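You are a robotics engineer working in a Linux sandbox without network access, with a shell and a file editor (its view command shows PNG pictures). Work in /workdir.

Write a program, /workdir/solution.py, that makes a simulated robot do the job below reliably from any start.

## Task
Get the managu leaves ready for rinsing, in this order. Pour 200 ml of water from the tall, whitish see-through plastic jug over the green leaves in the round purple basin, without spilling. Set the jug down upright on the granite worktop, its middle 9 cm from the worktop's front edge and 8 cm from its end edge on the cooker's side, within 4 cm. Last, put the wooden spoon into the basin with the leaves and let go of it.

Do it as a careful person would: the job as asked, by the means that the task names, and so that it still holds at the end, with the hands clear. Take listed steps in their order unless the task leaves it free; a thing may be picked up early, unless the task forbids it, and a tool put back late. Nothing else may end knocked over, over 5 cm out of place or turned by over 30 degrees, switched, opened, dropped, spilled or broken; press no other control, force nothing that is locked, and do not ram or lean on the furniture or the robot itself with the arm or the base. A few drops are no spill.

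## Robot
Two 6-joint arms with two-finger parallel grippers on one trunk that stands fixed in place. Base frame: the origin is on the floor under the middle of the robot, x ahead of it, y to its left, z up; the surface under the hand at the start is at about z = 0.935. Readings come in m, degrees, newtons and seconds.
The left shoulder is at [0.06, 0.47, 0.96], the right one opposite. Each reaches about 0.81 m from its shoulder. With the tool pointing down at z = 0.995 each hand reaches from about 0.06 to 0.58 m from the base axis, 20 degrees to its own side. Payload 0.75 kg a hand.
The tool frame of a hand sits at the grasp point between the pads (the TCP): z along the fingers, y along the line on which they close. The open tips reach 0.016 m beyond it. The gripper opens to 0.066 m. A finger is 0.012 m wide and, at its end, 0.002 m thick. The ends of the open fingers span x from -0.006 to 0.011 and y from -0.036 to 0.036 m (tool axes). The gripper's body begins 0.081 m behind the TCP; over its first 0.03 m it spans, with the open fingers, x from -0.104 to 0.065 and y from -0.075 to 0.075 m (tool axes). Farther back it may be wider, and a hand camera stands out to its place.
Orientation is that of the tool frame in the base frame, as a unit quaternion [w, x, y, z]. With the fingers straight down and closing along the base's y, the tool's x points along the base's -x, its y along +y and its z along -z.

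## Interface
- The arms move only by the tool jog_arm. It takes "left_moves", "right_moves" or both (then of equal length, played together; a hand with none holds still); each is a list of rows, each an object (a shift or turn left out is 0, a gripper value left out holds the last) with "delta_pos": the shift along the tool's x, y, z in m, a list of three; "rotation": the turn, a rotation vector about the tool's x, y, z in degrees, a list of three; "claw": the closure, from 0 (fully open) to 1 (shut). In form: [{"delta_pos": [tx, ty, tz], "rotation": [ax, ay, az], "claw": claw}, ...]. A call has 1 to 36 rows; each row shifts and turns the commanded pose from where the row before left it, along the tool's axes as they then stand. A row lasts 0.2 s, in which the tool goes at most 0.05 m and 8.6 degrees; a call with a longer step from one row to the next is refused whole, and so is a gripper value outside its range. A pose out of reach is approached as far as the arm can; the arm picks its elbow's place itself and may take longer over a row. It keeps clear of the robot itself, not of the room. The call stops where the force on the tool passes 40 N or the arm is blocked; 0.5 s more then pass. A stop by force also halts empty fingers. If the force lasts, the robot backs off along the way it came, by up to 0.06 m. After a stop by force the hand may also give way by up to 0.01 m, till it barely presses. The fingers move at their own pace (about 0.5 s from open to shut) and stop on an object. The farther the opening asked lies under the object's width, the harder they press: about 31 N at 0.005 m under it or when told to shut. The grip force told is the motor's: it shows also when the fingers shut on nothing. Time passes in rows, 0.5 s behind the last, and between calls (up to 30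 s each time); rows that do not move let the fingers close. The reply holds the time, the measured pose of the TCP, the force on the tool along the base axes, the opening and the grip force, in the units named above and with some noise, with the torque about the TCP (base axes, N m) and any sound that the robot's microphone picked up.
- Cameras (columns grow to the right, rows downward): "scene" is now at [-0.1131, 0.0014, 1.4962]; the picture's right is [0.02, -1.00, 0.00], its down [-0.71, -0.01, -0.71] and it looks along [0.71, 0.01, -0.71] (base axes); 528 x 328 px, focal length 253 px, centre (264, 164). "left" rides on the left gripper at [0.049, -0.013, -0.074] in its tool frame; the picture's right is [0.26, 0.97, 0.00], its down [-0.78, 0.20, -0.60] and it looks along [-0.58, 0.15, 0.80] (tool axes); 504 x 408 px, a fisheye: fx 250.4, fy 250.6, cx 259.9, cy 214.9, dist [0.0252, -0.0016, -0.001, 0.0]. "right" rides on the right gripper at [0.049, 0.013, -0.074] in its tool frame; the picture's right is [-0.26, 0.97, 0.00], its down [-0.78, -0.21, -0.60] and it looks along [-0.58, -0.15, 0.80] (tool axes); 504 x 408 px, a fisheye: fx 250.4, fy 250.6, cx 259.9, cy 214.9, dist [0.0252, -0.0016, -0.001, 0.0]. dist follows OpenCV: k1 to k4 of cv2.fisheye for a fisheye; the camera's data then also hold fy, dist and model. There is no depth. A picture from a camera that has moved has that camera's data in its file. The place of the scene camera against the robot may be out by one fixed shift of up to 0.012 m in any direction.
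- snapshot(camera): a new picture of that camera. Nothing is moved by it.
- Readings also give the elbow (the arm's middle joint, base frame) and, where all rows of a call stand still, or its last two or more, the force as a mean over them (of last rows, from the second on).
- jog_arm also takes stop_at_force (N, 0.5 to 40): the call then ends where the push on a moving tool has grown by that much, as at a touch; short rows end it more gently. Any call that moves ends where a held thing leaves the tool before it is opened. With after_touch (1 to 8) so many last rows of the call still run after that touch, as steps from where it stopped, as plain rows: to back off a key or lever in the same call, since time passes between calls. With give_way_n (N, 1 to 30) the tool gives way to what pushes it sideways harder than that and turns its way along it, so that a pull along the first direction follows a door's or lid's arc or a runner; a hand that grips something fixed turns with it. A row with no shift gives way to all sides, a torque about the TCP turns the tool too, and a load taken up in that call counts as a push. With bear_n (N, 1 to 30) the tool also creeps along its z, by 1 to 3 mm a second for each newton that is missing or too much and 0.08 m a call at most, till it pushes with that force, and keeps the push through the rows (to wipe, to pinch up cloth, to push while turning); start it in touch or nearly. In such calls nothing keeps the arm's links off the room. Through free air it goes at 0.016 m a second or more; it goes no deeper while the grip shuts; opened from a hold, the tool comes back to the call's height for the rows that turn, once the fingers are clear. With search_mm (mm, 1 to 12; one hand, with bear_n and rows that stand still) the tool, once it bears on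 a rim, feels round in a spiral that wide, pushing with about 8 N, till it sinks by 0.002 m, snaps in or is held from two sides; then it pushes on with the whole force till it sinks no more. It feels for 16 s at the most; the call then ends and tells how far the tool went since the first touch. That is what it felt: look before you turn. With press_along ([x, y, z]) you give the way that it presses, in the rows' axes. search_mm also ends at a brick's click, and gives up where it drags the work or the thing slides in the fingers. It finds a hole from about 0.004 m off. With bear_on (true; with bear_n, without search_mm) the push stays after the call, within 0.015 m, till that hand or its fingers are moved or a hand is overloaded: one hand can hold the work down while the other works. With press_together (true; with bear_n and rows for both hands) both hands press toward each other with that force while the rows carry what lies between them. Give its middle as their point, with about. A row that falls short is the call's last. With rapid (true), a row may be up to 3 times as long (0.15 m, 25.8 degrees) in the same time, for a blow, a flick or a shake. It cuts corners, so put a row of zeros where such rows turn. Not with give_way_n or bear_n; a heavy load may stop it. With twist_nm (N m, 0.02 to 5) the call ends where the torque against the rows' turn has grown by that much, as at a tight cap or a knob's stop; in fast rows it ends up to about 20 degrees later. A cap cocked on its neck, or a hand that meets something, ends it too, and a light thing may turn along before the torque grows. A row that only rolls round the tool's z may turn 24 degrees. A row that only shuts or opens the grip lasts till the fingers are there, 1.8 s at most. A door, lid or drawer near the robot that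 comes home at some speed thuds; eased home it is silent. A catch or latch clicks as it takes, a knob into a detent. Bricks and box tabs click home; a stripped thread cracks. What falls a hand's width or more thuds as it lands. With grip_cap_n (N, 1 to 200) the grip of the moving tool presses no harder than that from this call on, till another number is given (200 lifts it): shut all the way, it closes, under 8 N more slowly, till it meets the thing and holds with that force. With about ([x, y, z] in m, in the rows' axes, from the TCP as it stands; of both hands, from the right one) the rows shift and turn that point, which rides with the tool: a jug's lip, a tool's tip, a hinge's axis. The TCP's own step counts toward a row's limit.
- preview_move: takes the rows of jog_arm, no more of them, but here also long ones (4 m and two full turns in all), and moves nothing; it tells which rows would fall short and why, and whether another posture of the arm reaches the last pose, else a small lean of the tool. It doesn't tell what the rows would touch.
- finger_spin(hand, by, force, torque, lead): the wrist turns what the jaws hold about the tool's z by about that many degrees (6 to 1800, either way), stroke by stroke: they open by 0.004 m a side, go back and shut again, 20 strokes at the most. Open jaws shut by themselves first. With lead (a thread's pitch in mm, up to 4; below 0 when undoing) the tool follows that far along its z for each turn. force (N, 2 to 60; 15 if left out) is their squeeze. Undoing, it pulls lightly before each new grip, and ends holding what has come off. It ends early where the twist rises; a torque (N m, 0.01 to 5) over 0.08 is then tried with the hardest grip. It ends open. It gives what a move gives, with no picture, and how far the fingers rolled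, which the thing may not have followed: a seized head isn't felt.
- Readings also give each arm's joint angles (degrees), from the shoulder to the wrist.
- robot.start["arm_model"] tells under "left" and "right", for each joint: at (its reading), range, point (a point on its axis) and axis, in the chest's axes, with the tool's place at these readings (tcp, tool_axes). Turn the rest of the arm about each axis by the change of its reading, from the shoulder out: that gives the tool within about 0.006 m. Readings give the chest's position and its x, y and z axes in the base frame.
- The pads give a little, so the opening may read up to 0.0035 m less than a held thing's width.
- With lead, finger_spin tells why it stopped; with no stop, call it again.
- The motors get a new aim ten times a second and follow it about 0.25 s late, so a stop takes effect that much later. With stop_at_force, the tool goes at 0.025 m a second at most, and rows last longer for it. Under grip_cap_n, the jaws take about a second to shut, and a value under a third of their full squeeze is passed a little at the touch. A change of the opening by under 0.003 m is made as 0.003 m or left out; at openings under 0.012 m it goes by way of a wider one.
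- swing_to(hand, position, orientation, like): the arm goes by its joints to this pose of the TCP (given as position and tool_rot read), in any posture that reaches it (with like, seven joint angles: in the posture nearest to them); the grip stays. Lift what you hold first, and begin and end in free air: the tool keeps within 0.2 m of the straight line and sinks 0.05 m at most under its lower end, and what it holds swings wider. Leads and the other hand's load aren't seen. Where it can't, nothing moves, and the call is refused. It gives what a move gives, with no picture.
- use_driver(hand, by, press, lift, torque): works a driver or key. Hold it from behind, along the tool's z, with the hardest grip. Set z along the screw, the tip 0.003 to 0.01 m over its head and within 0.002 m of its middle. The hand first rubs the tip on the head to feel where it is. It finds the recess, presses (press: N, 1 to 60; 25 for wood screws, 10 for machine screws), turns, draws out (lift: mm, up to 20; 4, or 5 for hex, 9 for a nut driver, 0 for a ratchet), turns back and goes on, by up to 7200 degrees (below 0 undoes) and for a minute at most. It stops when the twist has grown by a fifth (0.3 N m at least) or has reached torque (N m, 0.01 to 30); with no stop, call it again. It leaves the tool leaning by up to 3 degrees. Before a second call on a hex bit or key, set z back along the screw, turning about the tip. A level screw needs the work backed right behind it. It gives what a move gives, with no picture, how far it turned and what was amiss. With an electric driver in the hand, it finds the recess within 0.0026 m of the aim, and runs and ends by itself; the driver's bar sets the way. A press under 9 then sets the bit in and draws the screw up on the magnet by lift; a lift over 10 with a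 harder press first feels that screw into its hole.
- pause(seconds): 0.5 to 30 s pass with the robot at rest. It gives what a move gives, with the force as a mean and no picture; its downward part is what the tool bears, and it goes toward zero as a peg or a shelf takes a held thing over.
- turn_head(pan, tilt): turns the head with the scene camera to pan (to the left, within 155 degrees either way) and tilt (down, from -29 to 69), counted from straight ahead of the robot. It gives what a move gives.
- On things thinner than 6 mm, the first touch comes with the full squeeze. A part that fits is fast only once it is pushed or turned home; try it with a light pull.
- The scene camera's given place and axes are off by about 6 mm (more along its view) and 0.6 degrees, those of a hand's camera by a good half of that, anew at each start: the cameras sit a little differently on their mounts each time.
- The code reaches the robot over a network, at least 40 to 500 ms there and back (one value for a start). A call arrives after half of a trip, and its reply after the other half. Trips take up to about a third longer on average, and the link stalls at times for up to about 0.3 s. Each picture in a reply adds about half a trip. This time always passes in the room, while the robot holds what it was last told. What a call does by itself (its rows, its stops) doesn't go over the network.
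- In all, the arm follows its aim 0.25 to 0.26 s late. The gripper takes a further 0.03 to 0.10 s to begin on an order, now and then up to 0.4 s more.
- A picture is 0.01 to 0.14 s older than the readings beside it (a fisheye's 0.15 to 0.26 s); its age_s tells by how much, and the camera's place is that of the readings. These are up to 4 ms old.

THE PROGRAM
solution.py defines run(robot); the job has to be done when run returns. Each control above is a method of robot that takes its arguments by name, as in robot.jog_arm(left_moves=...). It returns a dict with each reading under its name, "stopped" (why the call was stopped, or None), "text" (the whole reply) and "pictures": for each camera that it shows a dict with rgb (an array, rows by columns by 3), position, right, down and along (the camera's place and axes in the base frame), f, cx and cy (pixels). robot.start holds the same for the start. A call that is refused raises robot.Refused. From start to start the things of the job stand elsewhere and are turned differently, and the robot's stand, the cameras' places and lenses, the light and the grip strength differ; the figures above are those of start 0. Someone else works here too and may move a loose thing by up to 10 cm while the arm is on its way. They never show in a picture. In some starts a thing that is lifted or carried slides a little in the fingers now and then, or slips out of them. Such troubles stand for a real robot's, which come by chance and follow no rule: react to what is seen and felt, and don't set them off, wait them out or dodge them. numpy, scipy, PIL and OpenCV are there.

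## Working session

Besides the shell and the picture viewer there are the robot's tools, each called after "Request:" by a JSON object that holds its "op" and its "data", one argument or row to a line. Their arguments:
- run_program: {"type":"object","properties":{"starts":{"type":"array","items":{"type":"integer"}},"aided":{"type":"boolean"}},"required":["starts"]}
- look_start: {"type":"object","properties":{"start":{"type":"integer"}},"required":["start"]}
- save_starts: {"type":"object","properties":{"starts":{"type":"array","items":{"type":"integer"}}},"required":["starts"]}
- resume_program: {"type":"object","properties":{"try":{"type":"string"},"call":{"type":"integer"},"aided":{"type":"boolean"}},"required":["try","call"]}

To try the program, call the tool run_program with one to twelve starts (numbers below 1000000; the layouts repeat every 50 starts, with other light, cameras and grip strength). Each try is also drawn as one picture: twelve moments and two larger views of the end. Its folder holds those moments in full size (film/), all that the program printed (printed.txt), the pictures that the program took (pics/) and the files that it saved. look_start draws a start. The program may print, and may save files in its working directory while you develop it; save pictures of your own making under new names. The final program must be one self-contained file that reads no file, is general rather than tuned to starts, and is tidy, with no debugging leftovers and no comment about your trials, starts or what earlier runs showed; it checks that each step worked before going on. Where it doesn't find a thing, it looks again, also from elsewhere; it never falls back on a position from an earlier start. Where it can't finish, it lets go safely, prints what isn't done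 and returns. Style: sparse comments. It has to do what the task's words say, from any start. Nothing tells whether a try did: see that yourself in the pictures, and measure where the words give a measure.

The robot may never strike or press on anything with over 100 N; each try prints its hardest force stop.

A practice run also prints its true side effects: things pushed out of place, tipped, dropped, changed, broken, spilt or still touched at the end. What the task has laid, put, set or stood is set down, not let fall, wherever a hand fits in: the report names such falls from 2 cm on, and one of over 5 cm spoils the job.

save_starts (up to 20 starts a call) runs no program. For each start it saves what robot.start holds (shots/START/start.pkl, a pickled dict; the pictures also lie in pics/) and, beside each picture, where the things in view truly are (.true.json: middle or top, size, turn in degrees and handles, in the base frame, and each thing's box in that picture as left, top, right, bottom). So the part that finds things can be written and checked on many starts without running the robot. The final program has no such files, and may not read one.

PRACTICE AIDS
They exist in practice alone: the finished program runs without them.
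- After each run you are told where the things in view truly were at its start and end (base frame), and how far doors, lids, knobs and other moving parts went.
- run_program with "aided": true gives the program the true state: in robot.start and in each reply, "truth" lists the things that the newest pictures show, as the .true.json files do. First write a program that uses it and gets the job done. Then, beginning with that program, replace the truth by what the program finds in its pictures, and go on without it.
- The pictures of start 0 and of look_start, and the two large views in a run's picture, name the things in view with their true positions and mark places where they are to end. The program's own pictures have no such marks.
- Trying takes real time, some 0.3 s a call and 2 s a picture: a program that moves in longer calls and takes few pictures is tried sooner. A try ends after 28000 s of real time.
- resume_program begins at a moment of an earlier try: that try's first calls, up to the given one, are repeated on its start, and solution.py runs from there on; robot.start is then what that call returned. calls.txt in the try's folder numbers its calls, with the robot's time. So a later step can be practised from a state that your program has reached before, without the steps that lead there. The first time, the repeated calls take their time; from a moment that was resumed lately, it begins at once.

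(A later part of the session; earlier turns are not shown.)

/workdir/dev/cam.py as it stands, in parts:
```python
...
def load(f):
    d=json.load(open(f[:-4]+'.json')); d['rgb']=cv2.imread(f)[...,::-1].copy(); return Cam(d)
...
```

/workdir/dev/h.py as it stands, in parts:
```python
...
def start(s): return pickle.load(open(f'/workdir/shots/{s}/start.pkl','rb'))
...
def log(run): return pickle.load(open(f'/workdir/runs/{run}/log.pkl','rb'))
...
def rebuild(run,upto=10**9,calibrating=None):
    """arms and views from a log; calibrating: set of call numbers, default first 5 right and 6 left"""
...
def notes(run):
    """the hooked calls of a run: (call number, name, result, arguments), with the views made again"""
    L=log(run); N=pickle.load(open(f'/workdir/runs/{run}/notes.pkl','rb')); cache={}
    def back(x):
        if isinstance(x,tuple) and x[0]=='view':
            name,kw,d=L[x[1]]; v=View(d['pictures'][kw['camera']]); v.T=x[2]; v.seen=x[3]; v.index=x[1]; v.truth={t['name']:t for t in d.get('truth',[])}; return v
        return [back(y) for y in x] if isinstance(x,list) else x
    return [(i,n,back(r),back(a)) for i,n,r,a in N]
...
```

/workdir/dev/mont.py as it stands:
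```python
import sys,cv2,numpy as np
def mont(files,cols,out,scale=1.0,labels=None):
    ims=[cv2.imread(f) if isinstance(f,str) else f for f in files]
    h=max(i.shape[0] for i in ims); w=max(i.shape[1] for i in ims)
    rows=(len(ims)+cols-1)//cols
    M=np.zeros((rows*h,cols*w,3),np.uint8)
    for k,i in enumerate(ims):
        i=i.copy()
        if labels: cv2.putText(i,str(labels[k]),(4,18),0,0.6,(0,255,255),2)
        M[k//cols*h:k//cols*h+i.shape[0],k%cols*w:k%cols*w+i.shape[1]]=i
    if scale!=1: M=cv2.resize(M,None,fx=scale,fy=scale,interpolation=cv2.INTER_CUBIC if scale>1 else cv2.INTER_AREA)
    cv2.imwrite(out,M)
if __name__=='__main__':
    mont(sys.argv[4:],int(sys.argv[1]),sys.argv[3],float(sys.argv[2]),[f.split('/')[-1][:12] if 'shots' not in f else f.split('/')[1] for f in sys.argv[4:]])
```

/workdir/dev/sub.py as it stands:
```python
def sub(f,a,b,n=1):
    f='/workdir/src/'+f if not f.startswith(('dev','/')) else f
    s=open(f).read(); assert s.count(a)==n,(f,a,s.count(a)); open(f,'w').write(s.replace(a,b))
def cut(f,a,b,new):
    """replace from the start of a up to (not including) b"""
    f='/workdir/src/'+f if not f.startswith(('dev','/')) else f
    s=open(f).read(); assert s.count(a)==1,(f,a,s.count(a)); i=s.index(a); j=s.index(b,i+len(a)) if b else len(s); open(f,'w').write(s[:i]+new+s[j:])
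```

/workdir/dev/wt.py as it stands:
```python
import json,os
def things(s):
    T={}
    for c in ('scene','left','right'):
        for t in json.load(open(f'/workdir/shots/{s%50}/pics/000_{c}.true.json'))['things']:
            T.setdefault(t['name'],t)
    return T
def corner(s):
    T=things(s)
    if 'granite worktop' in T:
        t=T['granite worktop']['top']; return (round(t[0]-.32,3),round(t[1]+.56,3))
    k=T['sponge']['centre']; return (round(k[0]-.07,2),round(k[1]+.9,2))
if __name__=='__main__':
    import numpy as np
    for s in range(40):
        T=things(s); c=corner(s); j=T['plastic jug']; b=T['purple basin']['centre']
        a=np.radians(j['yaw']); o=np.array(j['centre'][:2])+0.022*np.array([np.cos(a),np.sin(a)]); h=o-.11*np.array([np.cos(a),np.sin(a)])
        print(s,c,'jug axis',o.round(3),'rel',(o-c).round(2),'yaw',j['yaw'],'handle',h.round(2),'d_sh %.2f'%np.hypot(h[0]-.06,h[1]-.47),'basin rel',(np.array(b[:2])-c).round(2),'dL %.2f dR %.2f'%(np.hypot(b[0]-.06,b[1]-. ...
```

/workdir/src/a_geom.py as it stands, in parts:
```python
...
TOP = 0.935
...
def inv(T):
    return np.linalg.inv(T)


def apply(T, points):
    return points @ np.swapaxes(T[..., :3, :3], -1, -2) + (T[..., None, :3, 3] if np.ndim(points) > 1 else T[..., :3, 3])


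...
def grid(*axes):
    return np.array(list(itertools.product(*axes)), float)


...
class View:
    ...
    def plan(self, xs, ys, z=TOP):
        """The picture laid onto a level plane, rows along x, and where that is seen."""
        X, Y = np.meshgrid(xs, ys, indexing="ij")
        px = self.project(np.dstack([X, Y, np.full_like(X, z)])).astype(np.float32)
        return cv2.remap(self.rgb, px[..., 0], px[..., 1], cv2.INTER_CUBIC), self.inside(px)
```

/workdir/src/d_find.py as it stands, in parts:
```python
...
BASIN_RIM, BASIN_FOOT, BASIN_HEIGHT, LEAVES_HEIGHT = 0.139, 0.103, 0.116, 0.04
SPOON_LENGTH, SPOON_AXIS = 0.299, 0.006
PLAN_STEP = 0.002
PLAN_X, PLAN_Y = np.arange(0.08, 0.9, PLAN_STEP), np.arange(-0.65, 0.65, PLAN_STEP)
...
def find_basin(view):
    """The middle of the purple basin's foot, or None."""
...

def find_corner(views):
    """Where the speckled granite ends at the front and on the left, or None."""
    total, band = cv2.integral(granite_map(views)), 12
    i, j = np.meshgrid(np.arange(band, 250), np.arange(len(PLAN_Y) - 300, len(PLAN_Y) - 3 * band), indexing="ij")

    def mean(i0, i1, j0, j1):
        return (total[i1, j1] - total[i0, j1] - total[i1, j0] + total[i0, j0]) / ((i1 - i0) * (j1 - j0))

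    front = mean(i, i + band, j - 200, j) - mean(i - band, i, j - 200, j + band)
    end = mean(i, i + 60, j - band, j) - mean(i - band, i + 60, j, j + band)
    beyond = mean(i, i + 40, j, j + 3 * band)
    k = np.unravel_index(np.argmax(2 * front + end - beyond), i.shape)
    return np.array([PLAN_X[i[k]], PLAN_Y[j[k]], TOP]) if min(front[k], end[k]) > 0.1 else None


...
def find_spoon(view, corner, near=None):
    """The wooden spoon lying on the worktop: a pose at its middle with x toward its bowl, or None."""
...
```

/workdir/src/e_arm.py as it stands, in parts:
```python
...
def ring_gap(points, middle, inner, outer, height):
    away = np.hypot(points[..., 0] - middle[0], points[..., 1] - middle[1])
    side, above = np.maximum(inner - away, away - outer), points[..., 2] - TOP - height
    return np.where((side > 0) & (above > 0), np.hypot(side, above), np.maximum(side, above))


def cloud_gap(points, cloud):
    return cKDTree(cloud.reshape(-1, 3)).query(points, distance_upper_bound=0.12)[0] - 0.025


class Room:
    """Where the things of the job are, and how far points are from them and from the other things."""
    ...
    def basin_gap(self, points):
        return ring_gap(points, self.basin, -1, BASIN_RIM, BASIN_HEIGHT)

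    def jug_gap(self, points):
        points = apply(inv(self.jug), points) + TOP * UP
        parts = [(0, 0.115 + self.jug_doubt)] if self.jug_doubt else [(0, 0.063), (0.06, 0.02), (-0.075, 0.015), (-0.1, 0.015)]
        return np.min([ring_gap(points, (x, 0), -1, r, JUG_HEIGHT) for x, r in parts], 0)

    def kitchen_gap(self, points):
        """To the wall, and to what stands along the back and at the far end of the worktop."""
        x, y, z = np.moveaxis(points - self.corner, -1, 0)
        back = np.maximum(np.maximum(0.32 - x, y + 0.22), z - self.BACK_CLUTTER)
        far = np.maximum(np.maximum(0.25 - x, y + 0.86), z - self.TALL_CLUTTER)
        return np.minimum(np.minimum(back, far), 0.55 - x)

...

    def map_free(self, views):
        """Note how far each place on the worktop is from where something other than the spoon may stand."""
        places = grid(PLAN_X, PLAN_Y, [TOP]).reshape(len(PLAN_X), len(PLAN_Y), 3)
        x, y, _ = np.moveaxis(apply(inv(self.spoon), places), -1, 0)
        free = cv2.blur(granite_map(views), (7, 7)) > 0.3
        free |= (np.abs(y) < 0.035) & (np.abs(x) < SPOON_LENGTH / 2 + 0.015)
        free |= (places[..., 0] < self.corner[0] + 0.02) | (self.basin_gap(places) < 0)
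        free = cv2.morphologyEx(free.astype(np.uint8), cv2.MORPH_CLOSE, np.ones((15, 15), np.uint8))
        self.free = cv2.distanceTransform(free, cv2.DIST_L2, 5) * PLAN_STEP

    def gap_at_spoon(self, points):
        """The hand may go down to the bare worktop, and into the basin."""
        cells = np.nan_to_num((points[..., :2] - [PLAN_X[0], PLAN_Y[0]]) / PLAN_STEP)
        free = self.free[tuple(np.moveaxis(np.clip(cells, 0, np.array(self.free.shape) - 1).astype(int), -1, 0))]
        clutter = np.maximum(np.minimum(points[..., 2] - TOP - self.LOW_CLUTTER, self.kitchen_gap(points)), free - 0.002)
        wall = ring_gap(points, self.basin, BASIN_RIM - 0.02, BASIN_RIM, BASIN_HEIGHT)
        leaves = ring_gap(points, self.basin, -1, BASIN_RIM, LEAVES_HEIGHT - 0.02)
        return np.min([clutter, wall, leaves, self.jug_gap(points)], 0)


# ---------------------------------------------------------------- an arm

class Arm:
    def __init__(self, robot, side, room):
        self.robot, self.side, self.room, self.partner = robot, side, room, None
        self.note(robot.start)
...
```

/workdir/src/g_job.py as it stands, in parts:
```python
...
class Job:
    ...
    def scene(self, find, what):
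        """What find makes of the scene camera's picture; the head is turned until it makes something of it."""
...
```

```bash
cd /workdir; cat dev/h.py dev/sub.py dev/t.py dev/hooks.py dev/rec.py dev/tl.py dev/feas.py
```

```text
import glob,pickle,sys,json,time
sys.path.insert(0,'/workdir/dev')
exec(''.join(open(f).read() for f in sorted(glob.glob('/workdir/src/[a-y]_*.py'))))
from mont import mont
from wt import things,corner
np.set_printoptions(precision=4,suppress=True,linewidth=170)
def start(s): return pickle.load(open(f'/workdir/shots/{s}/start.pkl','rb'))
def tool_of(d,side):
    q=d[side+'_tool_rot']; return pose(d[side+'_position'],Rotation.from_quat([*q[1:],q[0]]).as_matrix())
def calib(d,side): return Calibration(side,tool_of(d,side),View(d['pictures'][side]).told)
def loadview(f):
    d=json.load(open(f[:-4]+'.json')); d['rgb']=cv2.imread(f)[...,::-1].copy(); return View(d)
def truejug(t):
    if isinstance(t,int): t=things(t)['plastic jug']
    return np.array([*(np.array(t['centre'])+.0166*heading(t['yaw']))[:2],t['yaw']])
def show(v,pts,z=2,half=110,at=None):
    px=[v.project(p) for p in pts]; c=np.concatenate(px).mean(0) if at is None else at
    A=np.array([[z,0,-(c[0]-half)*z],[0,z,-(c[1]-half)*z]],float)
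    a=cv2.warpAffine(np.ascontiguousarray(v.rgb[...,::-1]),A,(int(2*half*z),)*2,flags=cv2.INTER_CUBIC)
    for p,col in zip(px,[(0,0,255),(255,0,0),(0,200,0),(0,200,200)]*9):
        for u in np.nan_to_num(p)*z+A[:,2]: cv2.circle(a,(int(u[0]*16),int(u[1]*16)),14,col,-1,cv2.LINE_AA,4)
    return a
def log(run): return pickle.load(open(f'/workdir/runs/{run}/log.pkl','rb'))
class Fake: pass
def rebuild(run,upto=10**9,calibrating=None):
    """arms and views from a log; calibrating: set of call numbers, default first 5 right and 6 left"""
    L=log(run); r=Fake(); r.start=L[0][2]; room=Room(); A={s:Arm(r,s,room) for s in ('left','right')}; A['left'].partner=A['right']; A['right'].partner=A['left']; V={}; n={'left':0,'right':0}
    for i,(name,kw,d) in enumerate(L[:upto+1]):
        if name in('jog_arm','pause'):
            for a in A.values(): a.note(d)
        if name=='snapshot':
            c=kw['camera']; v=View(d['pictures'][c]); v.truth={t['name']:t for t in d.get('truth',[])}; v.cam=c; v.tools={s:a.q for s,a in A.items()}
            if c!='scene':
                A[c].hooded(v); n[c]+=1
                if (i in calibrating if calibrating else n[c]<=(5 if c=='right' else 6)): A[c].calibration.add(v)
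            V[i]=v
    return A,V,L
def jugpose(t):
    return pose(t['centre'],rz(t['yaw'])@ry(t['tilt']))@pose([.0166,0,-.106])
def notes(run):
    """the hooked calls of a run: (call number, name, result, arguments), with the views made again"""
    L=log(run); N=pickle.load(open(f'/workdir/runs/{run}/notes.pkl','rb')); cache={}
    def back(x):
        if isinstance(x,tuple) and x[0]=='view':
            name,kw,d=L[x[1]]; v=View(d['pictures'][kw['camera']]); v.T=x[2]; v.seen=x[3]; v.index=x[1]; v.truth={t['name']:t for t in d.get('truth',[])}; return v
        return [back(y) for y in x] if isinstance(x,list) else x
    return [(i,n,back(r),back(a)) for i,n,r,a in N]
exec(open('/workdir/dev/standing.py').read())
def sub(f,a,b,n=1):
    f='/workdir/src/'+f if not f.startswith(('dev','/')) else f
    s=open(f).read(); assert s.count(a)==n,(f,a,s.count(a)); open(f,'w').write(s.replace(a,b))
def cut(f,a,b,new):
    """replace from the start of a up to (not including) b"""
    f='/workdir/src/'+f if not f.startswith(('dev','/')) else f
    s=open(f).read(); assert s.count(a)==1,(f,a,s.count(a)); i=s.index(a); j=s.index(b,i+len(a)) if b else len(s); open(f,'w').write(s[:i]+new+s[j:])
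exec(open('/workdir/dev/h.py').read())
def bare(views):
    grains=[]
    for view in views:
        flat,seen=view.plan(PLAN_X,PLAN_Y)
        grey=np.log(flat.astype(np.float32).mean(-1)+25)
        grain=np.clip(cv2.GaussianBlur(grey,(0,0),.7)-cv2.GaussianBlur(grey,(0,0),2),-.08,.08)*seen
        grains.append(grain/np.sqrt(cv2.blur(grain**2,(7,7))+1e-4))
    return np.max([cv2.blur(a*b,(9,9)) for a,b in itertools.combinations(grains,2)],0)
ims=[]
for run,s in (('018_start30',30),('018_start2',2),('018_start16',16),('018_start35',35)):
    N=pickle.load(open(f"runs/{run}/notes.pkl","rb")); L=log(run)
    k=[i for i,n,r,a in N if n=='plan_spoon'][0]
    A,V,_=rebuild(run,k,calibrating=set([i for i,(n,kw,d) in enumerate(L) if n=='snapshot' and kw['camera']=='right'][:5]+[k-2,k-4,k-7,k]))
    views=[V[k-7],V[k-4],V[k-2],V[k]]
    m=bare(views)
    flat,seen=views[-1].plan(PLAN_X,PLAN_Y); im=flat[...,::-1].copy(); im[~seen]//=3
    g=cv2.cvtColor((np.clip(m,0,1)*255).astype(np.uint8),cv2.COLOR_GRAY2BGR)
    for a in (im,g):
        c,_=cv2.findContours((m>.5).astype(np.uint8),cv2.RETR_LIST,cv2.CHAIN_APPROX_NONE); cv2.drawContours(a,c,-1,(0,255,0),1)
        for t in L[0][2]['truth']:
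            if 'mug' in t['name']:
                cv2.circle(a,(int((t['centre'][1]-PLAN_Y[0])/.002),int((t['centre'][0]-PLAN_X[0])/.002)),int(.045/.002),(0,0,255),1)
        ims.append(cv2.resize(a[60:330,20:320][::-1,::-1],None,fx=1.15,fy=1.15))
mont(ims[::2]+ims[1::2],4,'dev/a.png',1)
print([t for t in L[0][2]['truth'] if 'mug' in t['name']][0])
exec(STANDING)
QUIET=lambda r,*a:None
def _fj(r,views,near):
    if r[0] is None: return 'None'
    try: w=read_standing_water([v for v in views if evidence(v,r[0],round_edges)>0],r[0])
    except Exception: w=None
    return f'{jp(r[0])} need{r[1]} {tj()} water {w and round(w)}' if r[1]==0 or abs(wrap(azimuth(r[0][:3,0])-REC.truth.get('plastic jug',{}).get('yaw',0)))>5 else None
hook('find_jug',_fj)
hook('find_corner',QUIET)
hook('find_basin',lambda r,v:'None' if r is None and v.dist is None else None)
hook('find_spoon',QUIET)
hook('fit_standing',QUIET)
hook('fit_held',QUIET)
hook('read_water',lambda r,*a:f'low share {r[2]:.2f} V {r[1]:.0f}' if r[2]<=.68 else None)
WL=[]
hook('see_water',lambda r,j,*a:WL.append('%.1f:%.0f'%(tilt_of(j.held),r)),Job)
hook('see_held',lambda r,j:None if r else f'not seen {jp(j.held)}',Job)
hook('tip_back',lambda r,j:(f'full {j.full and round(j.full)} poured {j.poured:.0f} '+' '.join(WL),WL.clear())[0],Job)
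hook('wood_in_basin',lambda r,*a:f'{r*1e4:.1f} cm2')
hook('plan_turn',lambda r,*a:f'{r[0]:.2f} {jp(r[2][-1]) if r[0] else None}')
hook('plan_carry',lambda r,*a:f'{r[0]:.2f} top {r[1][:,2,3].max()-TOP:.2f} roll {np.degrees(np.abs(r[1][:,2,1]).max()):.0f}' if r[0]<.7 or np.abs(r[1][:,2,1]).max()>.07 else None)
hook('plan_spoon',lambda r,*a:f'{None if r[0] is None else r[0][:3,2:].T.ravel()[:4]} {jp(r[1])}')
hook('look_round',lambda r,j:f'corner {j.room.corner[:2]} L {j.left.calibration.x[3:6].round()} R {j.right.calibration.x[[0,3,4,5]].round()}',Job)


# ======== dev only
import pickle, time, traceback
np.set_printoptions(precision=3, suppress=True, linewidth=200)
class Rec:
    def __init__(s, robot):
        s.r=robot; s.start=robot.start; s.Refused=robot.Refused; s.log=[('start',{},robot.start)]; s.clock=0; s.truth={}; s.see(robot.start)
    def see(s,d):
        s.clock=d.get('clock',s.clock)
        for t in d.get('truth',[]) or []: s.truth[t['name']]=t
        if d.get('stopped'): say('STOPPED',d['stopped'])
        for k in d:
            if 'sound' in k or 'hear' in k or 'out of reach' in k: say('NOTE',k,d[k])
    def __getattr__(s,name):
        def f(**kw):
            d=getattr(s.r,name)(**kw); s.log.append((name,kw,d)); s.see(d); return d
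        return f
REC=None
NOTES=[]
def say(*a):
    print('[%d %.0f]'%(len(REC.log)-1,REC.clock) if REC else '',*[('%.3f'%x if isinstance(x,float) else x) for x in a],flush=True)
def jp(T):
    return None if T is None else '(%.4f %.4f %.4f y%.1f t%.1f)'%(*T[:3,3],azimuth(T[:3,0]) if T[2,2]>.7 else azimuth(T[:3,2]),tilt_of(T))
def tj():
    t=REC.truth.get('plastic jug')
    if not t: return ''
    if t['tilt']<10: return 'true(%.3f %.3f %.3f y%d t%d)'%(*(np.array(t['centre'])+.0166*heading(t['yaw']))[:2],t['foot_top_z'][0],t['yaw'],t['tilt'])
    return 'true(y%d t%d)'%(t['yaw'],t['tilt'])
def plain(x):
    if isinstance(x,View): return ('view',x.index if hasattr(x,'index') else None,x.T.copy(),x.seen)
    if isinstance(x,(list,tuple)): return [plain(y) for y in x]
    return x if isinstance(x,(np.ndarray,float,int,str,np.number)) else None
def keep(name,r,a): NOTES.append((len(REC.log)-1,name,plain(r),plain(a)))
_vi=View.__init__
def _vinit(s,d):
    _vi(s,d); s.index=len(REC.log)-1
View.__init__=_vinit
def hook(name,show,cls=None):
    f=getattr(cls,name) if cls else globals()[name]
    def g(*a,**k):
        r=f(*a,**k)
        keep(name,r,a)
        m=show(r,*a)
        if m is not None: say(name,m)
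        return r
    setattr(cls,name,g) if cls else globals().__setitem__(name,g)
exec(HOOKS)
_run=run
def run(robot):
    global REC
    REC=Rec(robot); t0=time.process_time()
    try: _run(REC)
    except Exception: traceback.print_exc(limit=-4); print(traceback.format_exc().splitlines()[-1])
    finally:
        say('end cpu',time.process_time()-t0)
        if type(robot).__name__!='Replay': pickle.dump(REC.log,open('log.pkl','wb')); pickle.dump(NOTES,open('notes.pkl','wb'))
exec(open('/workdir/dev/h.py').read())
run,a,b=sys.argv[1],int(sys.argv[2]),int(sys.argv[3]); side=sys.argv[4]; name=sys.argv[5] if len(sys.argv)>5 else {'left':'plastic jug','right':'wooden spoon'}[side]
L=log(run)
for i in range(a,min(b+1,len(L))):
    n,kw,d=L[i]; t=[t for t in d.get('truth',[]) or [] if t['name']==name]
    tt='' if not t else 'true %s y%d t%d'%(np.round(t[0]['centre'],3),t[0]['yaw'],t[0].get('tilt',0))
    if n=='snapshot': print(i,'%.0f'%d.get('clock',0),'snap',kw['camera'],tt); continue
    if side+'_position' not in d: print(i,n,kw); continue
    rows=kw.get(side+'_moves'); T=tool_of(d,side)
    print(i,'%.0f'%d['clock'],n,len(rows) if rows else '-',rows[0].get('claw','') if rows else '',np.round(T[:3,3],3),'z',np.round(T[:3,2],2),'op %.4f'%d[side+'_opening'],'F',d[side+'_grasp_force'],np.round(d[side+'_ft_force']),(d.get('stopped') or '')[:60],d.get('heard',''),tt)
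exec(open('/workdir/dev/h.py').read())
rng=np.random.default_rng(int(sys.argv[1])); jit=float(sys.argv[2])
for s in (map(int,sys.argv[3].split(',')) if len(sys.argv)>3 else range(40)):
    r=Fake(); r.start=start(s); job=Job(r); room=job.room; T=things(s); t0=time.time()
    L,R=job.left,job.right
    if jit:
        for a in (L,R): a.calibration.x[:6]=rng.normal(size=6)*Calibration.SPREAD[:6]*[0,0,0,1,1,1]
    room.corner=np.array([*corner(s),TOP]); room.basin=np.array([*T['purple basin']['centre'][:2],TOP]); room.jug=standing(truejug(s)); room.jug_doubt=0
    sp=T['wooden spoon']; room.spoon=pose([*sp['centre'][:2],TOP+SPOON_AXIS],rz(sp['yaw']))
    goal=job.goal(); rate,top=job.rate_grips(); w=rate(room.jug[None])[:,0]; msg='w %.2f/%.2f'%(w.max(),top)
    if w.max()<=.5*top:
        here=room.jug[:3,3]
        places = np.array([here, (here + goal) / 2, goal, goal + [0.06, 0, 0], goal + [0.12, 0, 0]])
        places = places[np.all((places - room.corner)[:, :2] * [1, -1] > 0.062, 1)]
        e,g,path=plan_turn(L,room,places,lambda j:rate(j).max(0))
        msg+=' TURN %.2f'%e
        if e>0: room.jug=shifted(path[-1],-HOVER*UP); w=rate(room.jug[None])[:,0]; msg+=' to %d w %.2f'%(azimuth(room.jug[:3,0]),w.max())
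    lean=LEANS[np.argmax(w)]; g=handle_grip(lean)
    e,spot,b=plan_pour(L,room,g); msg+=' lean %d pour %.2f b%d'%(lean,e,b)
    e,path=plan_carry(L,room,shifted(room.jug,.04*UP),pouring(spot,b,np.array([0.])),g); msg+=' carry %.2f h%.2f t%d q5 %d'%(e,path[:,2,3].max()-TOP,max(map(tilt_of,path)),L.calibration.readings(path@g)[:,4].min())
    goals=job.goal_poses(); ease=taking_ease(L,room,goals,g)
    st=tipped(pouring(spot,b,80.),.55*LIP,-30)
    e,path=plan_carry(L,room,st,shifted(goals[ease>min(.8,ease.max()-.1)],HOVER*UP),g); msg+=' back %.2f y%d rise %.2f'%(e,azimuth(path[-1,:3,0]),path[12,2,3]-(path[0,2,3]+path[-1,2,3])/2)
    room.jug=shifted(path[-1],-HOVER*UP); X,Y=np.meshgrid(PLAN_X,PLAN_Y,indexing='ij'); room.free=np.maximum(np.min([np.hypot(X-room.corner[0]-a,Y-room.corner[1]-b)-.05 for a,b in ((.11,-.78),(.24,-.76),(.07,-.9),(.356,-.49),(.38,-.5),(.45,-.5),(.42,-.35))],0),0); g,to=plan_spoon(R,room) if len(sys.argv)<5 else (None,None)
    print(s,'yaw %d'%truejug(s)[2],msg,'| spoon',g is not None and ('%.2f %d %d'%(g[0,3],np.degrees(np.arcsin(g[0,2])),np.degrees(np.arcsin(g[1,2])))),'' if to is None else 'SHIFT %d'%azimuth(to[:3,0]),'%.0fs'%(time.time()-t0),flush=True)
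```

View /workdir/start0/pics/000_scene.png

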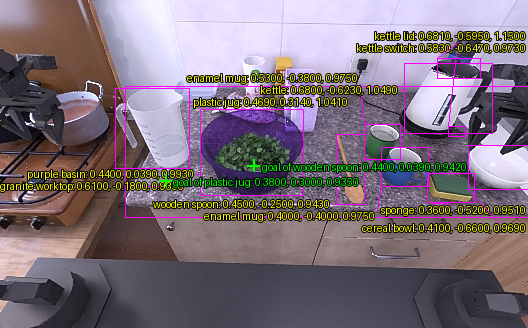

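```bash
cd /workdir; cat > dev/t2.py <<'E'
exec(open('/workdir/dev/h.py').read())
for s in range(40):
    T=things(s); c=np.array(corner(s)); b=np.array(T['purple basin']['centre'][:2]); sp=T['wooden spoon']; p=np.array(sp['centre'][:2])
    print(s,'corner',c.round(2),'basin',b.round(2),'rel',(b-c).round(2),'spoon',p.round(2),'rel',(p-c).round(2),'yaw',round(sp['yaw']),'dy basin %.2f'%(b-p)[1])
for k,t in things(0).items(): print(k,np.round(np.array(t['centre'])-[*corner(0),TOP],3),t['size'],t.get('yaw'))
E
python3 dev/t2.py
```

```text
0 corner [0.29 0.38] basin [0.44 0.04] rel [ 0.15 -0.34] spoon [ 0.45 -0.25] rel [ 0.16 -0.63] yaw 180 dy basin 0.29
1 corner [0.29 0.33] basin [ 0.42 -0.08] rel [ 0.14 -0.41] spoon [ 0.45 -0.3 ] rel [ 0.16 -0.63] yaw 180 dy basin 0.22
2 corner [0.29 0.38] basin [ 0.42 -0.05] rel [ 0.13 -0.43] spoon [ 0.45 -0.25] rel [ 0.16 -0.63] yaw 180 dy basin 0.20
3 corner [0.29 0.28] basin [ 0.39 -0.08] rel [ 0.1  -0.36] spoon [ 0.43 -0.28] rel [ 0.14 -0.56] yaw -11 dy basin 0.20
4 corner [0.24 0.38] basin [0.39 0.  ] rel [ 0.15 -0.38] spoon [ 0.39 -0.24] rel [ 0.15 -0.62] yaw -12 dy basin 0.24
5 corner [0.29 0.38] basin [0.47 0.05] rel [ 0.18 -0.33] spoon [ 0.43 -0.2 ] rel [ 0.14 -0.58] yaw -173 dy basin 0.24
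6 corner [0.29 0.38] basin [0.47 0.05] rel [ 0.18 -0.33] spoon [ 0.57 -0.22] rel [ 0.28 -0.6 ] yaw -5 dy basin 0.27
7 corner [0.34 0.33] basin [ 0.46 -0.1 ] rel [ 0.12 -0.43] spoon [ 0.5 -0.3] rel [ 0.16 -0.63] yaw 180 dy basin 0.20
8 corner [0.34 0.38] basin [0.52 0.05] rel [ 0.18 -0.33] spoon [ 0.46 -0.27] rel [ 0.12 -0.65] yaw 179 dy basin 0.32
9 corner [0.29 0.33] basin [ 0.42 -0.05] rel [ 0.13 -0.38] spoon [ 0.45 -0.3 ] rel [ 0.16 -0.63] yaw 180 dy basin 0.25
10 corner [0.24 0.38] basin [ 0.36 -0.01] rel [ 0.12 -0.39] spoon [ 0.4  -0.25] rel [ 0.16 -0.63] yaw 180 dy basin 0.24
11 corner [0.29 0.33] basin [ 0.47 -0.  ] rel [ 0.18 -0.33] spoon [ 0.41 -0.24] rel [ 0.12 -0.57] yaw 176 dy basin 0.24
12 corner [0.29 0.43] basin [0.47 0.1 ] rel [ 0.18 -0.33] spoon [ 0.44 -0.15] rel [ 0.15 -0.58] yaw 167 dy basin 0.25
13 corner [0.29 0.38] basin [ 0.4  -0.01] rel [ 0.11 -0.39] spoon [ 0.5  -0.27] rel [ 0.21 -0.65] yaw -1 dy basin 0.25
14 corner [0.24 0.23] basin [ 0.37 -0.13] rel [ 0.13 -0.36] spoon [ 0.39 -0.37] rel [ 0.15 -0.6 ] yaw -177 dy basin 0.24
15 corner [0.29 0.38] basin [0.46 0.05] rel [ 0.17 -0.33] spoon [ 0.49 -0.24] rel [ 0.2  -0.62] yaw 5 dy basin 0.30
16 corner [0.29 0.38] basin [ 0.44 -0.02] rel [ 0.15 -0.4 ] spoon [ 0.51 -0.21] rel [ 0.22 -0.59] yaw 180 dy basin 0.19
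17 corner [0.29 0.28] basin [ 0.43 -0.1 ] rel [ 0.14 -0.38] spoon [ 0.46 -0.34] rel [ 0.17 -0.62] yaw -3 dy basin 0.24
18 corner [0.24 0.38] basin [0.42 0.05] rel [ 0.18 -0.33] spoon [ 0.36 -0.21] rel [ 0.12 -0.59] yaw 174 dy basin 0.26
19 corner [0.34 0.33] basin [0.49 0.  ] rel [ 0.15 -0.33] spoon [ 0.49 -0.25] rel [ 0.15 -0.58] yaw -24 dy basin 0.25
20 corner [0.44 0.33] basin [ 0.55 -0.02] rel [ 0.11 -0.35] spoon [ 0.6  -0.28] rel [ 0.16 -0.61] yaw -175 dy basin 0.26
21 corner [0.29 0.33] basin [ 0.4  -0.02] rel [ 0.11 -0.35] spoon [ 0.51 -0.29] rel [ 0.22 -0.62] yaw -4 dy basin 0.27
22 corner [0.29 0.43] basin [0.47 0.1 ] rel [ 0.18 -0.33] spoon [ 0.46 -0.2 ] rel [ 0.17 -0.62] yaw 175 dy basin 0.29
23 corner [0.29 0.28] basin [ 0.47 -0.05] rel [ 0.18 -0.33] spoon [ 0.44 -0.26] rel [ 0.15 -0.54] yaw -14 dy basin 0.20
24 corner [0.24 0.33] basin [ 0.4  -0.01] rel [ 0.16 -0.34] spoon [ 0.4  -0.28] rel [ 0.16 -0.61] yaw 1 dy basin 0.27
25 corner [0.29 0.38] basin [0.41 0.01] rel [ 0.12 -0.37] spoon [ 0.54 -0.24] rel [ 0.25 -0.62] yaw -8 dy basin 0.25
26 corner [0.24 0.38] basin [0.42 0.05] rel [ 0.18 -0.33] spoon [ 0.52 -0.22] rel [ 0.28 -0.6 ] yaw -175 dy basin 0.27
27 corner [0.24 0.23] basin [ 0.42 -0.1 ] rel [ 0.18 -0.33] spoon [ 0.36 -0.33] rel [ 0.12 -0.56] yaw -8 dy basin 0.23
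28 corner [0.34 0.33] basin [ 0.47 -0.01] rel [ 0.13 -0.34] spoon [ 0.47 -0.28] rel [ 0.13 -0.6 ] yaw -170 dy basin 0.26
29 corner [0.39 0.38] basin [0.5  0.02] rel [ 0.11 -0.36] spoon [ 0.58 -0.25] rel [ 0.19 -0.63] yaw -170 dy basin 0.26
30 corner [0.34 0.33] basin [ 0.51 -0.1 ] rel [ 0.17 -0.43] spoon [ 0.54 -0.31] rel [ 0.2  -0.64] yaw -176 dy basin 0.21
31 corner [0.34 0.33] basin [ 0.46 -0.06] rel [ 0.12 -0.39] spoon [ 0.5 -0.3] rel [ 0.16 -0.63] yaw 180 dy basin 0.24
32 corner [0.34 0.33] basin [0.49 0.  ] rel [ 0.15 -0.33] spoon [ 0.55 -0.3 ] rel [ 0.21 -0.63] yaw 3 dy basin 0.30
33 corner [0.29 0.28] basin [ 0.46 -0.09] rel [ 0.17 -0.37] spoon [ 0.45 -0.31] rel [ 0.16 -0.59] yaw 173 dy basin 0.22
34 corner [0.24 0.33] basin [ 0.42 -0.  ] rel [ 0.18 -0.33] spoon [ 0.37 -0.22] rel [ 0.13 -0.55] yaw -174 dy basin 0.21
35 corner [0.29 0.43] basin [0.47 0.1 ] rel [ 0.18 -0.33] spoon [ 0.44 -0.15] rel [ 0.15 -0.58] yaw 155 dy basin 0.24
36 corner [0.29 0.38] basin [0.47 0.05] rel [ 0.18 -0.33] spoon [ 0.43 -0.2 ] rel [ 0.14 -0.58] yaw 156 dy basin 0.24
37 corner [0.29 0.33] basin [0.45 0.  ] rel [ 0.16 -0.33] spoon [ 0.46 -0.29] rel [ 0.17 -0.62] yaw -1 dy basin 0.29
38 corner [0.29 0.43] basin [0.41 0.04] rel [ 0.12 -0.39] spoon [ 0.44 -0.22] rel [ 0.15 -0.65] yaw 179 dy basin 0.26
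39 corner [0.39 0.38] basin [0.54 0.  ] rel [ 0.15 -0.38] spoon [ 0.55 -0.25] rel [ 0.16 -0.63] yaw 180 dy basin 0.25
plastic jug [ 0.179 -0.066  0.106] [0.192, 0.124, 0.212] -86.0
purple basin [ 0.15  -0.341  0.058] [0.266, 0.262, 0.116] 88.0Traceback (most recent call last):
  File "/workdir/dev/t2.py", line 5, in <module>
    for k,t in things(0).items(): print(k,np.round(np.array(t['centre'])-[*corner(0),TOP],3),t['size'],t.get('yaw'))
                                                            ~^^^^^^^^^^
KeyError: 'centre'
```

```bash
cd /workdir; ls runs/018_start35 runs/018_start35/film | head -40; cat runs/018_start35/printed.txt | tail -30
```

```text
runs/018_start35:
calls.txt
film
film.png
log.pkl
notes.pkl
pics
printed.txt
solution.py

runs/018_start35/film:
00_0s.png
01_52s.png
02_83s.png
03_122s.png
04_153s.png
05_217s.png
06_286s.png
07_347s.png
08_381s.png
09_413s.png
10_456s.png
11_485s.png
[24 47] find_jug (0.4356 0.3769 0.9372 y-171.0 t0.2) need0 true(0.435 0.376 0.935 y-171 t0) water 322
[27 52] look_round corner [0.296 0.442] L [-2.  2. -2.] R [ 1. -2.  1.  2.]
[57 94] plan_carry 1.00 top 0.06 roll 6
[98 172] read_water low share 0.38 V 162
[101 177] read_water low share 0.29 V 127
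[102 182] tip_back full 313 poured 207 65.3:316 68.9:314 70.0:313 71.0:308 72.9:302 73.8:293 74.7:271 77.2:208 78.5:170 80.1:126 80.6:106
[124 220] find_jug (0.3889 0.3568 0.9361 y-79.6 t0.3) need0 true(0.386 0.357 0.935 y-80 t0) water 116
[128 227] find_jug (0.3886 0.3569 0.9364 y-79.5 t0.3) need0 true(0.386 0.357 0.935 y-80 t0) water 120
[143 264] plan_spoon [-0.766  0.    -0.643 -0.018] None
[178 338] plan_spoon None None
Setback: the spoon is out of reach.
[191 371] plan_spoon None None
Setback: the spoon is out of reach.
[204 403] plan_spoon None None
Setback: the spoon is out of reach.
[218 443] plan_spoon None None
Setback: the spoon is out of reach.
[231 485] plan_spoon None None
Setback: the spoon is out of reach.
Not done: put the spoon into the basin. About 207 ml were poured.
[231 485] end cpu 119.996
```

```bash
cd /workdir; cp -r src dev/src_018; cat > dev/e7.py <<'E'
exec(open('/workdir/dev/sub.py').read())
# ---- free map
sub('d_find.py','''def find_corner(views):''','''def bare_worktop(views):
    """The places of the plan where two pictures show the same speckles, so that nothing stands there."""
    grains = []
    for view in views:
        flat, seen = view.plan(PLAN_X, PLAN_Y)
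        grey = np.log(flat.astype(np.float32).mean(-1) + 25)
        grain = np.clip(cv2.GaussianBlur(grey, (0, 0), 0.7) - cv2.GaussianBlur(grey, (0, 0), 2), -0.08, 0.08) * seen
        grains.append(grain / np.sqrt(cv2.blur(grain ** 2, (7, 7)) + 1e-4))
    return np.max([cv2.blur(a * b, (9, 9)) for a, b in itertools.combinations(grains, 2)], 0) > 0.5


def find_corner(views):''')
cut('e_arm.py','    def map_free(self, views):','\n\n# ---------------------------------------------------------------- an arm','''    def map_free(self, views):
        """Note how far each place on the worktop is from where something other than the spoon may stand."""
        places = grid(PLAN_X, PLAN_Y, [TOP]).reshape(len(PLAN_X), len(PLAN_Y), 3)
        x, y, _ = np.moveaxis(np.abs(apply(inv(self.spoon), places)), -1, 0)
        free = bare_worktop(views) | ((y < 0.035) & (x < SPOON_LENGTH / 2 + 0.015))
        free |= (places[..., 0] < self.corner[0] + 0.02) | (self.basin_gap(places) < 0.03)
        free = without_specks(~without_specks(~free, 120), 2000)
        self.free = cv2.distanceTransform(free.astype(np.uint8), cv2.DIST_L2, 5) * PLAN_STEP

    def clutter_gap(self, points):
        cells = np.nan_to_num((points[..., :2] - [PLAN_X[0], PLAN_Y[0]]) / PLAN_STEP)
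        free = self.free[tuple(np.moveaxis(np.clip(cells, 0, np.array(self.free.shape) - 1).astype(int), -1, 0))]
        above = np.minimum(points[..., 2] - TOP - self.LOW_CLUTTER, self.kitchen_gap(points))
        return np.minimum(np.maximum(above, free - 0.006), self.jug_gap(points))

    def low_gap(self, points):
        """For a hand that may go down to the bare worktop."""
        return np.minimum(self.clutter_gap(points), self.basin_gap(points))

    def slim_gap(self, points):
        """For the spoon and the fingers, which may also go into the basin."""
        wall = ring_gap(points, self.basin, BASIN_RIM - 0.02, BASIN_RIM, BASIN_HEIGHT)
        leaves = ring_gap(points, self.basin, -1, BASIN_RIM, LEAVES_HEIGHT - 0.02)
        return np.min([self.clutter_gap(points), wall, leaves], 0)
''')
sub('e_arm.py','''def cloud_gap(''','''def without_specks(mask, area):
    _, labels, stats, _ = cv2.connectedComponentsWithStats(mask.astype(np.uint8), connectivity=4)
    return mask & (stats[labels, cv2.CC_STAT_AREA] > area)


def cloud_gap(''')
E
python3 dev/e7.py; cat > dev/t.py <<'E'
exec(open('/workdir/dev/h.py').read())
ims=[]; out={}
for run,s in (('018_start30',30),('018_start2',2),('018_start16',16),('018_start35',35),('018_start8',8),('018_start12',12),('016_start1',1),('016_start9',9)):
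    N=pickle.load(open(f"runs/{run}/notes.pkl","rb")); L=log(run)
    k=[i for i,n,r,a in N if n=='plan_spoon'][0]
    snaps=[i for i,(n,kw,d) in enumerate(L) if n=='snapshot' and kw['camera']=='right']; last=[i for i in snaps if i<=k][-4:]
    A,V,_=rebuild(run,k,calibrating=set(snaps[:5]+last))
    views=[V[i] for i in last]
    room=Room(); room.corner=np.array([*corner(s),TOP]); room.basin=find_basin(views[0]); room.spoon=find_spoon(views[-1],room.corner)
    if room.basin is None: room.basin=np.array([*things(s)['purple basin']['centre'][:2],TOP])
    room.map_free(views); out[s]=(room.free,room.spoon,room.basin,room.corner,A['right'].calibration.x)
    flat,seen=views[-1].plan(PLAN_X,PLAN_Y); im=flat[...,::-1].copy(); im[~seen]//=3
    c,_=cv2.findContours((room.free>0).astype(np.uint8),cv2.RETR_LIST,cv2.CHAIN_APPROX_NONE); cv2.drawContours(im,c,-1,(0,255,0),1)
    for t in L[0][2]['truth']:
        if 'mug' in t['name']:
            cv2.circle(im,(int((t['centre'][1]-PLAN_Y[0])/.002),int((t['centre'][0]-PLAN_X[0])/.002)),int(.043/.002),(0,0,255),1)
    ims.append(cv2.resize(im[60:330,20:340][::-1,::-1],None,fx=1.15,fy=1.15))
    del A,V,L,N
mont(ims,4,'dev/a.png',1); pickle.dump(out,open('dev/free.pkl','wb'))
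E
python3 dev/t.py
```

```text
(no output)
```

View /workdir/dev/a.png

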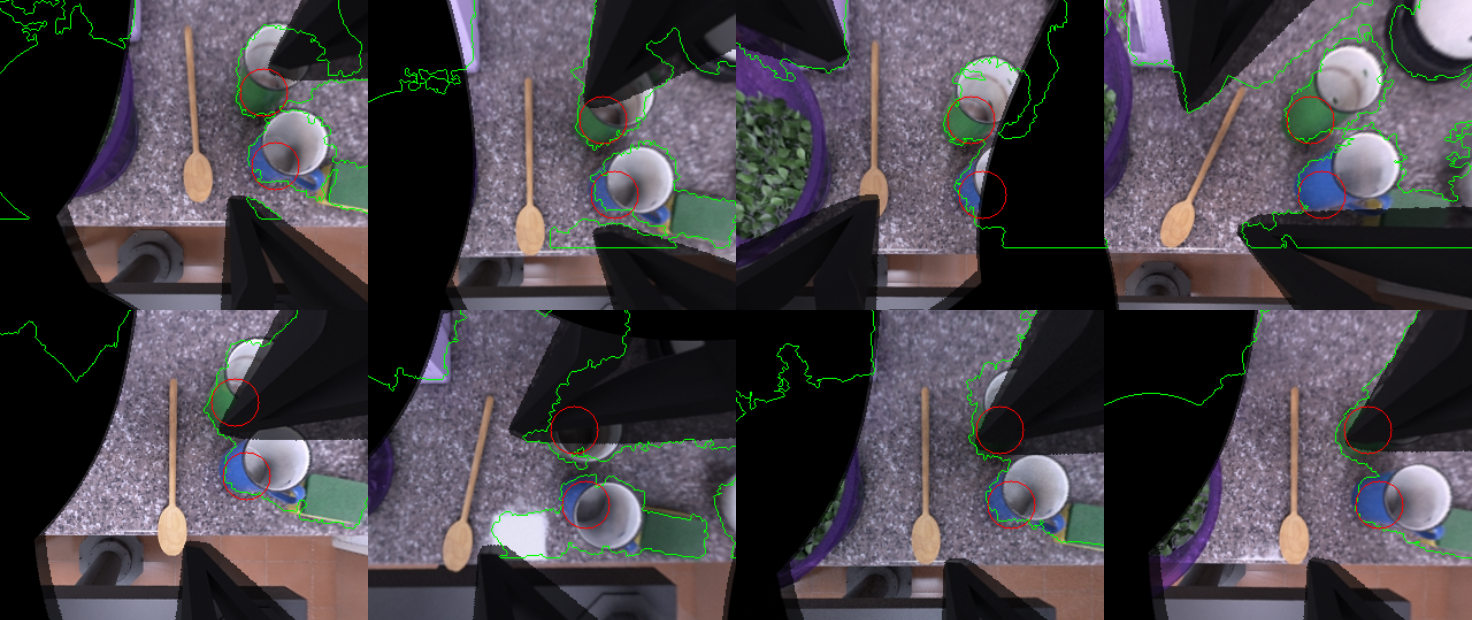

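```bash
cd /workdir; cat > dev/e7.py <<'E'
exec(open('/workdir/dev/sub.py').read())
cut('d_find.py','def bare_worktop(views):','def find_corner','''def bare_worktop(views, fresh=4):
    """The places of the plan where one of the newest pictures shows the same speckles as another picture."""
    grains = []
    for view in views[::-1]:
        flat, seen = view.plan(PLAN_X, PLAN_Y)
        grey = np.log(flat.astype(np.float32).mean(-1) + 25)
        grain = np.clip(cv2.GaussianBlur(grey, (0, 0), 0.7) - cv2.GaussianBlur(grey, (0, 0), 2), -0.08, 0.08) * seen
        grains.append(grain / np.sqrt(cv2.blur(grain ** 2, (7, 7)) + 1e-4))
    return np.max([cv2.blur(a * b, (9, 9)) for k, a in enumerate(grains[:fresh]) for b in grains[k + 1:]], 0) > 0.55


''')
E
python3 dev/e7.py; sed -i "s/room.map_free(views)/room.map_free(A['right'].calibration.views)/" dev/t.py; python3 dev/t.py
```

```text
(no output)
```

View /workdir/dev/a.png

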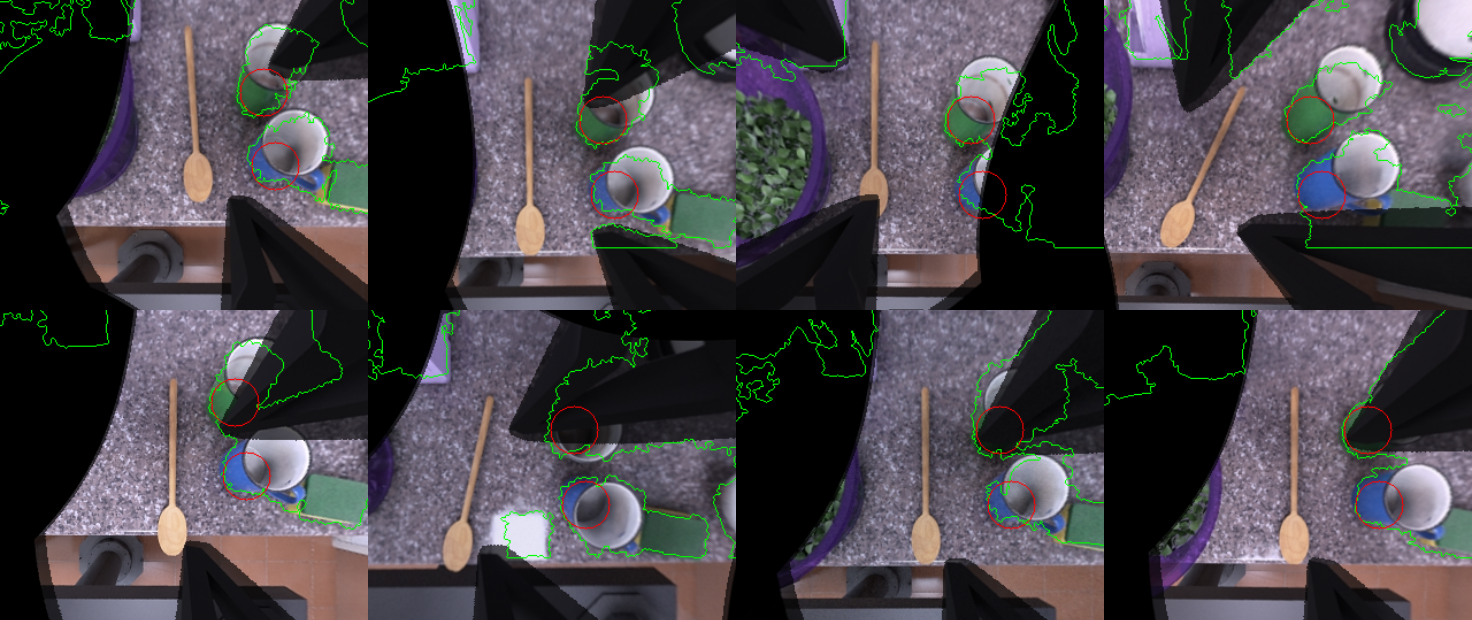

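```bash
cd /workdir; cat > dev/t2.py <<'E'
exec(open('/workdir/dev/h.py').read())
from collections import defaultdict
D=defaultdict(list)
for s in range(40):
    for t in start(s).get('truth',[]) or json.load(open(glob.glob(f'shots/{s}/pics/*scene.true.json')[0])):
        if isinstance(t,dict) and 'centre' in t: D[t['name']].append((s,*(np.array(t['centre'])-[*corner(s),TOP]).round(2),*t['size']))
for k,v in D.items():
    v=np.array(v); print(k,len(v),'x',v[:,1].min(),v[:,1].max(),'y',v[:,2].min(),v[:,2].max(),'size',v[0,4:], v[:,0].astype(int) if len(v)<12 else '')
E
python3 dev/t2.py; cat dev/wt.py | head -20
```

```text
import json,os
def things(s):
    T={}
    for c in ('scene','left','right'):
        for t in json.load(open(f'/workdir/shots/{s%50}/pics/000_{c}.true.json'))['things']:
            T.setdefault(t['name'],t)
    return T
def corner(s):
    T=things(s)
    if 'granite worktop' in T:
        t=T['granite worktop']['top']; return (round(t[0]-.32,3),round(t[1]+.56,3))
    k=T['sponge']['centre']; return (round(k[0]-.07,2),round(k[1]+.9,2))
if __name__=='__main__':
    import numpy as np
    for s in range(40):
        T=things(s); c=corner(s); j=T['plastic jug']; b=T['purple basin']['centre']
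        a=np.radians(j['yaw']); o=np.array(j['centre'][:2])+0.022*np.array([np.cos(a),np.sin(a)]); h=o-.11*np.array([np.cos(a),np.sin(a)])
        print(s,c,'jug axis',o.round(3),'rel',(o-c).round(2),'yaw',j['yaw'],'handle',h.round(2),'d_sh %.2f'%np.hypot(h[0]-.06,h[1]-.47),'basin rel',(np.array(b[:2])-c).round(2),'dL %.2f dR %.2f'%(np.hypot(b[0]-.06,b[1]-.47),np.hypot(b[0]-.06,b[1]+.47)),'gap %.3f'%(np.hypot(*(o-b[:2]))-.133-.057))
```

```bash
cd /workdir; cat > dev/t2.py <<'E'
exec(open('/workdir/dev/h.py').read())
from collections import defaultdict
D=defaultdict(list)
for s in range(40):
    for t in json.load(open(f'shots/{s}/pics/000_scene.true.json'))['things']:
        if 'centre' in t: D[t['name']].append((s,*(np.array(t['centre'])-[*corner(s),TOP]).round(2),*t['size']))
for k,v in D.items():
    v=np.array(v); print(k,len(v),'x',v[:,1].min(),v[:,1].max(),'y',v[:,2].min(),v[:,2].max(),'size',v[0,4:], v[:,0].astype(int) if len(v)<12 else '')
E
python3 dev/t2.py
```

```text
Traceback (most recent call last):
  File "/workdir/dev/t2.py", line 6, in <module>
    if 'centre' in t: D[t['name']].append((s,*(np.array(t['centre'])-[*corner(s),TOP]).round(2),*t['size']))
                                                                                                 ~^^^^^^^^
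KeyError: 'size'
```

```bash
cd /workdir; sed -i "s/if 'centre' in t:/if 'centre' in t and 'size' in t:/" dev/t2.py; python3 dev/t2.py
```

```text
plastic jug 40 x 0.05 0.28 y -0.13 -0.05 size [0.192 0.124 0.212] 
purple basin 40 x 0.1 0.18 y -0.43 -0.33 size [0.266 0.262 0.116] 
wooden spoon 40 x 0.12 0.28 y -0.65 -0.54 size [0.299 0.048 0.016] 
enamel mug 80 x 0.11 0.24 y -0.78 -0.76 size [0.118 0.086 0.08 ] 
cereal bowl 40 x 0.12 0.12 y -1.04 -1.04 size [0.15  0.148 0.068] 
kettle 21 x 0.39 0.39 y -1.0 -1.0 size [0.219 0.156 0.196] 
small burner cap 13 x 0.16 0.16 y 0.41 0.41 size [0.064 0.064 0.011] 
kettle base 10 x 0.39 0.39 y -0.97 -0.97 size [0.179 0.179 0.023] [ 4 10 12 18 22 24 26 34 35 38]
small plastic cup 2 x 0.36 0.36 y -0.49 -0.49 size [0.052 0.051 0.085] [14 27]
pan support 2 x 0.3 0.3 y 0.41 0.41 size [0.479 0.247 0.044] [14 27]
cutlery caddy 2 x 0.42 0.42 y -0.5 -0.5 size [0.2   0.1   0.144] [14 27]
```

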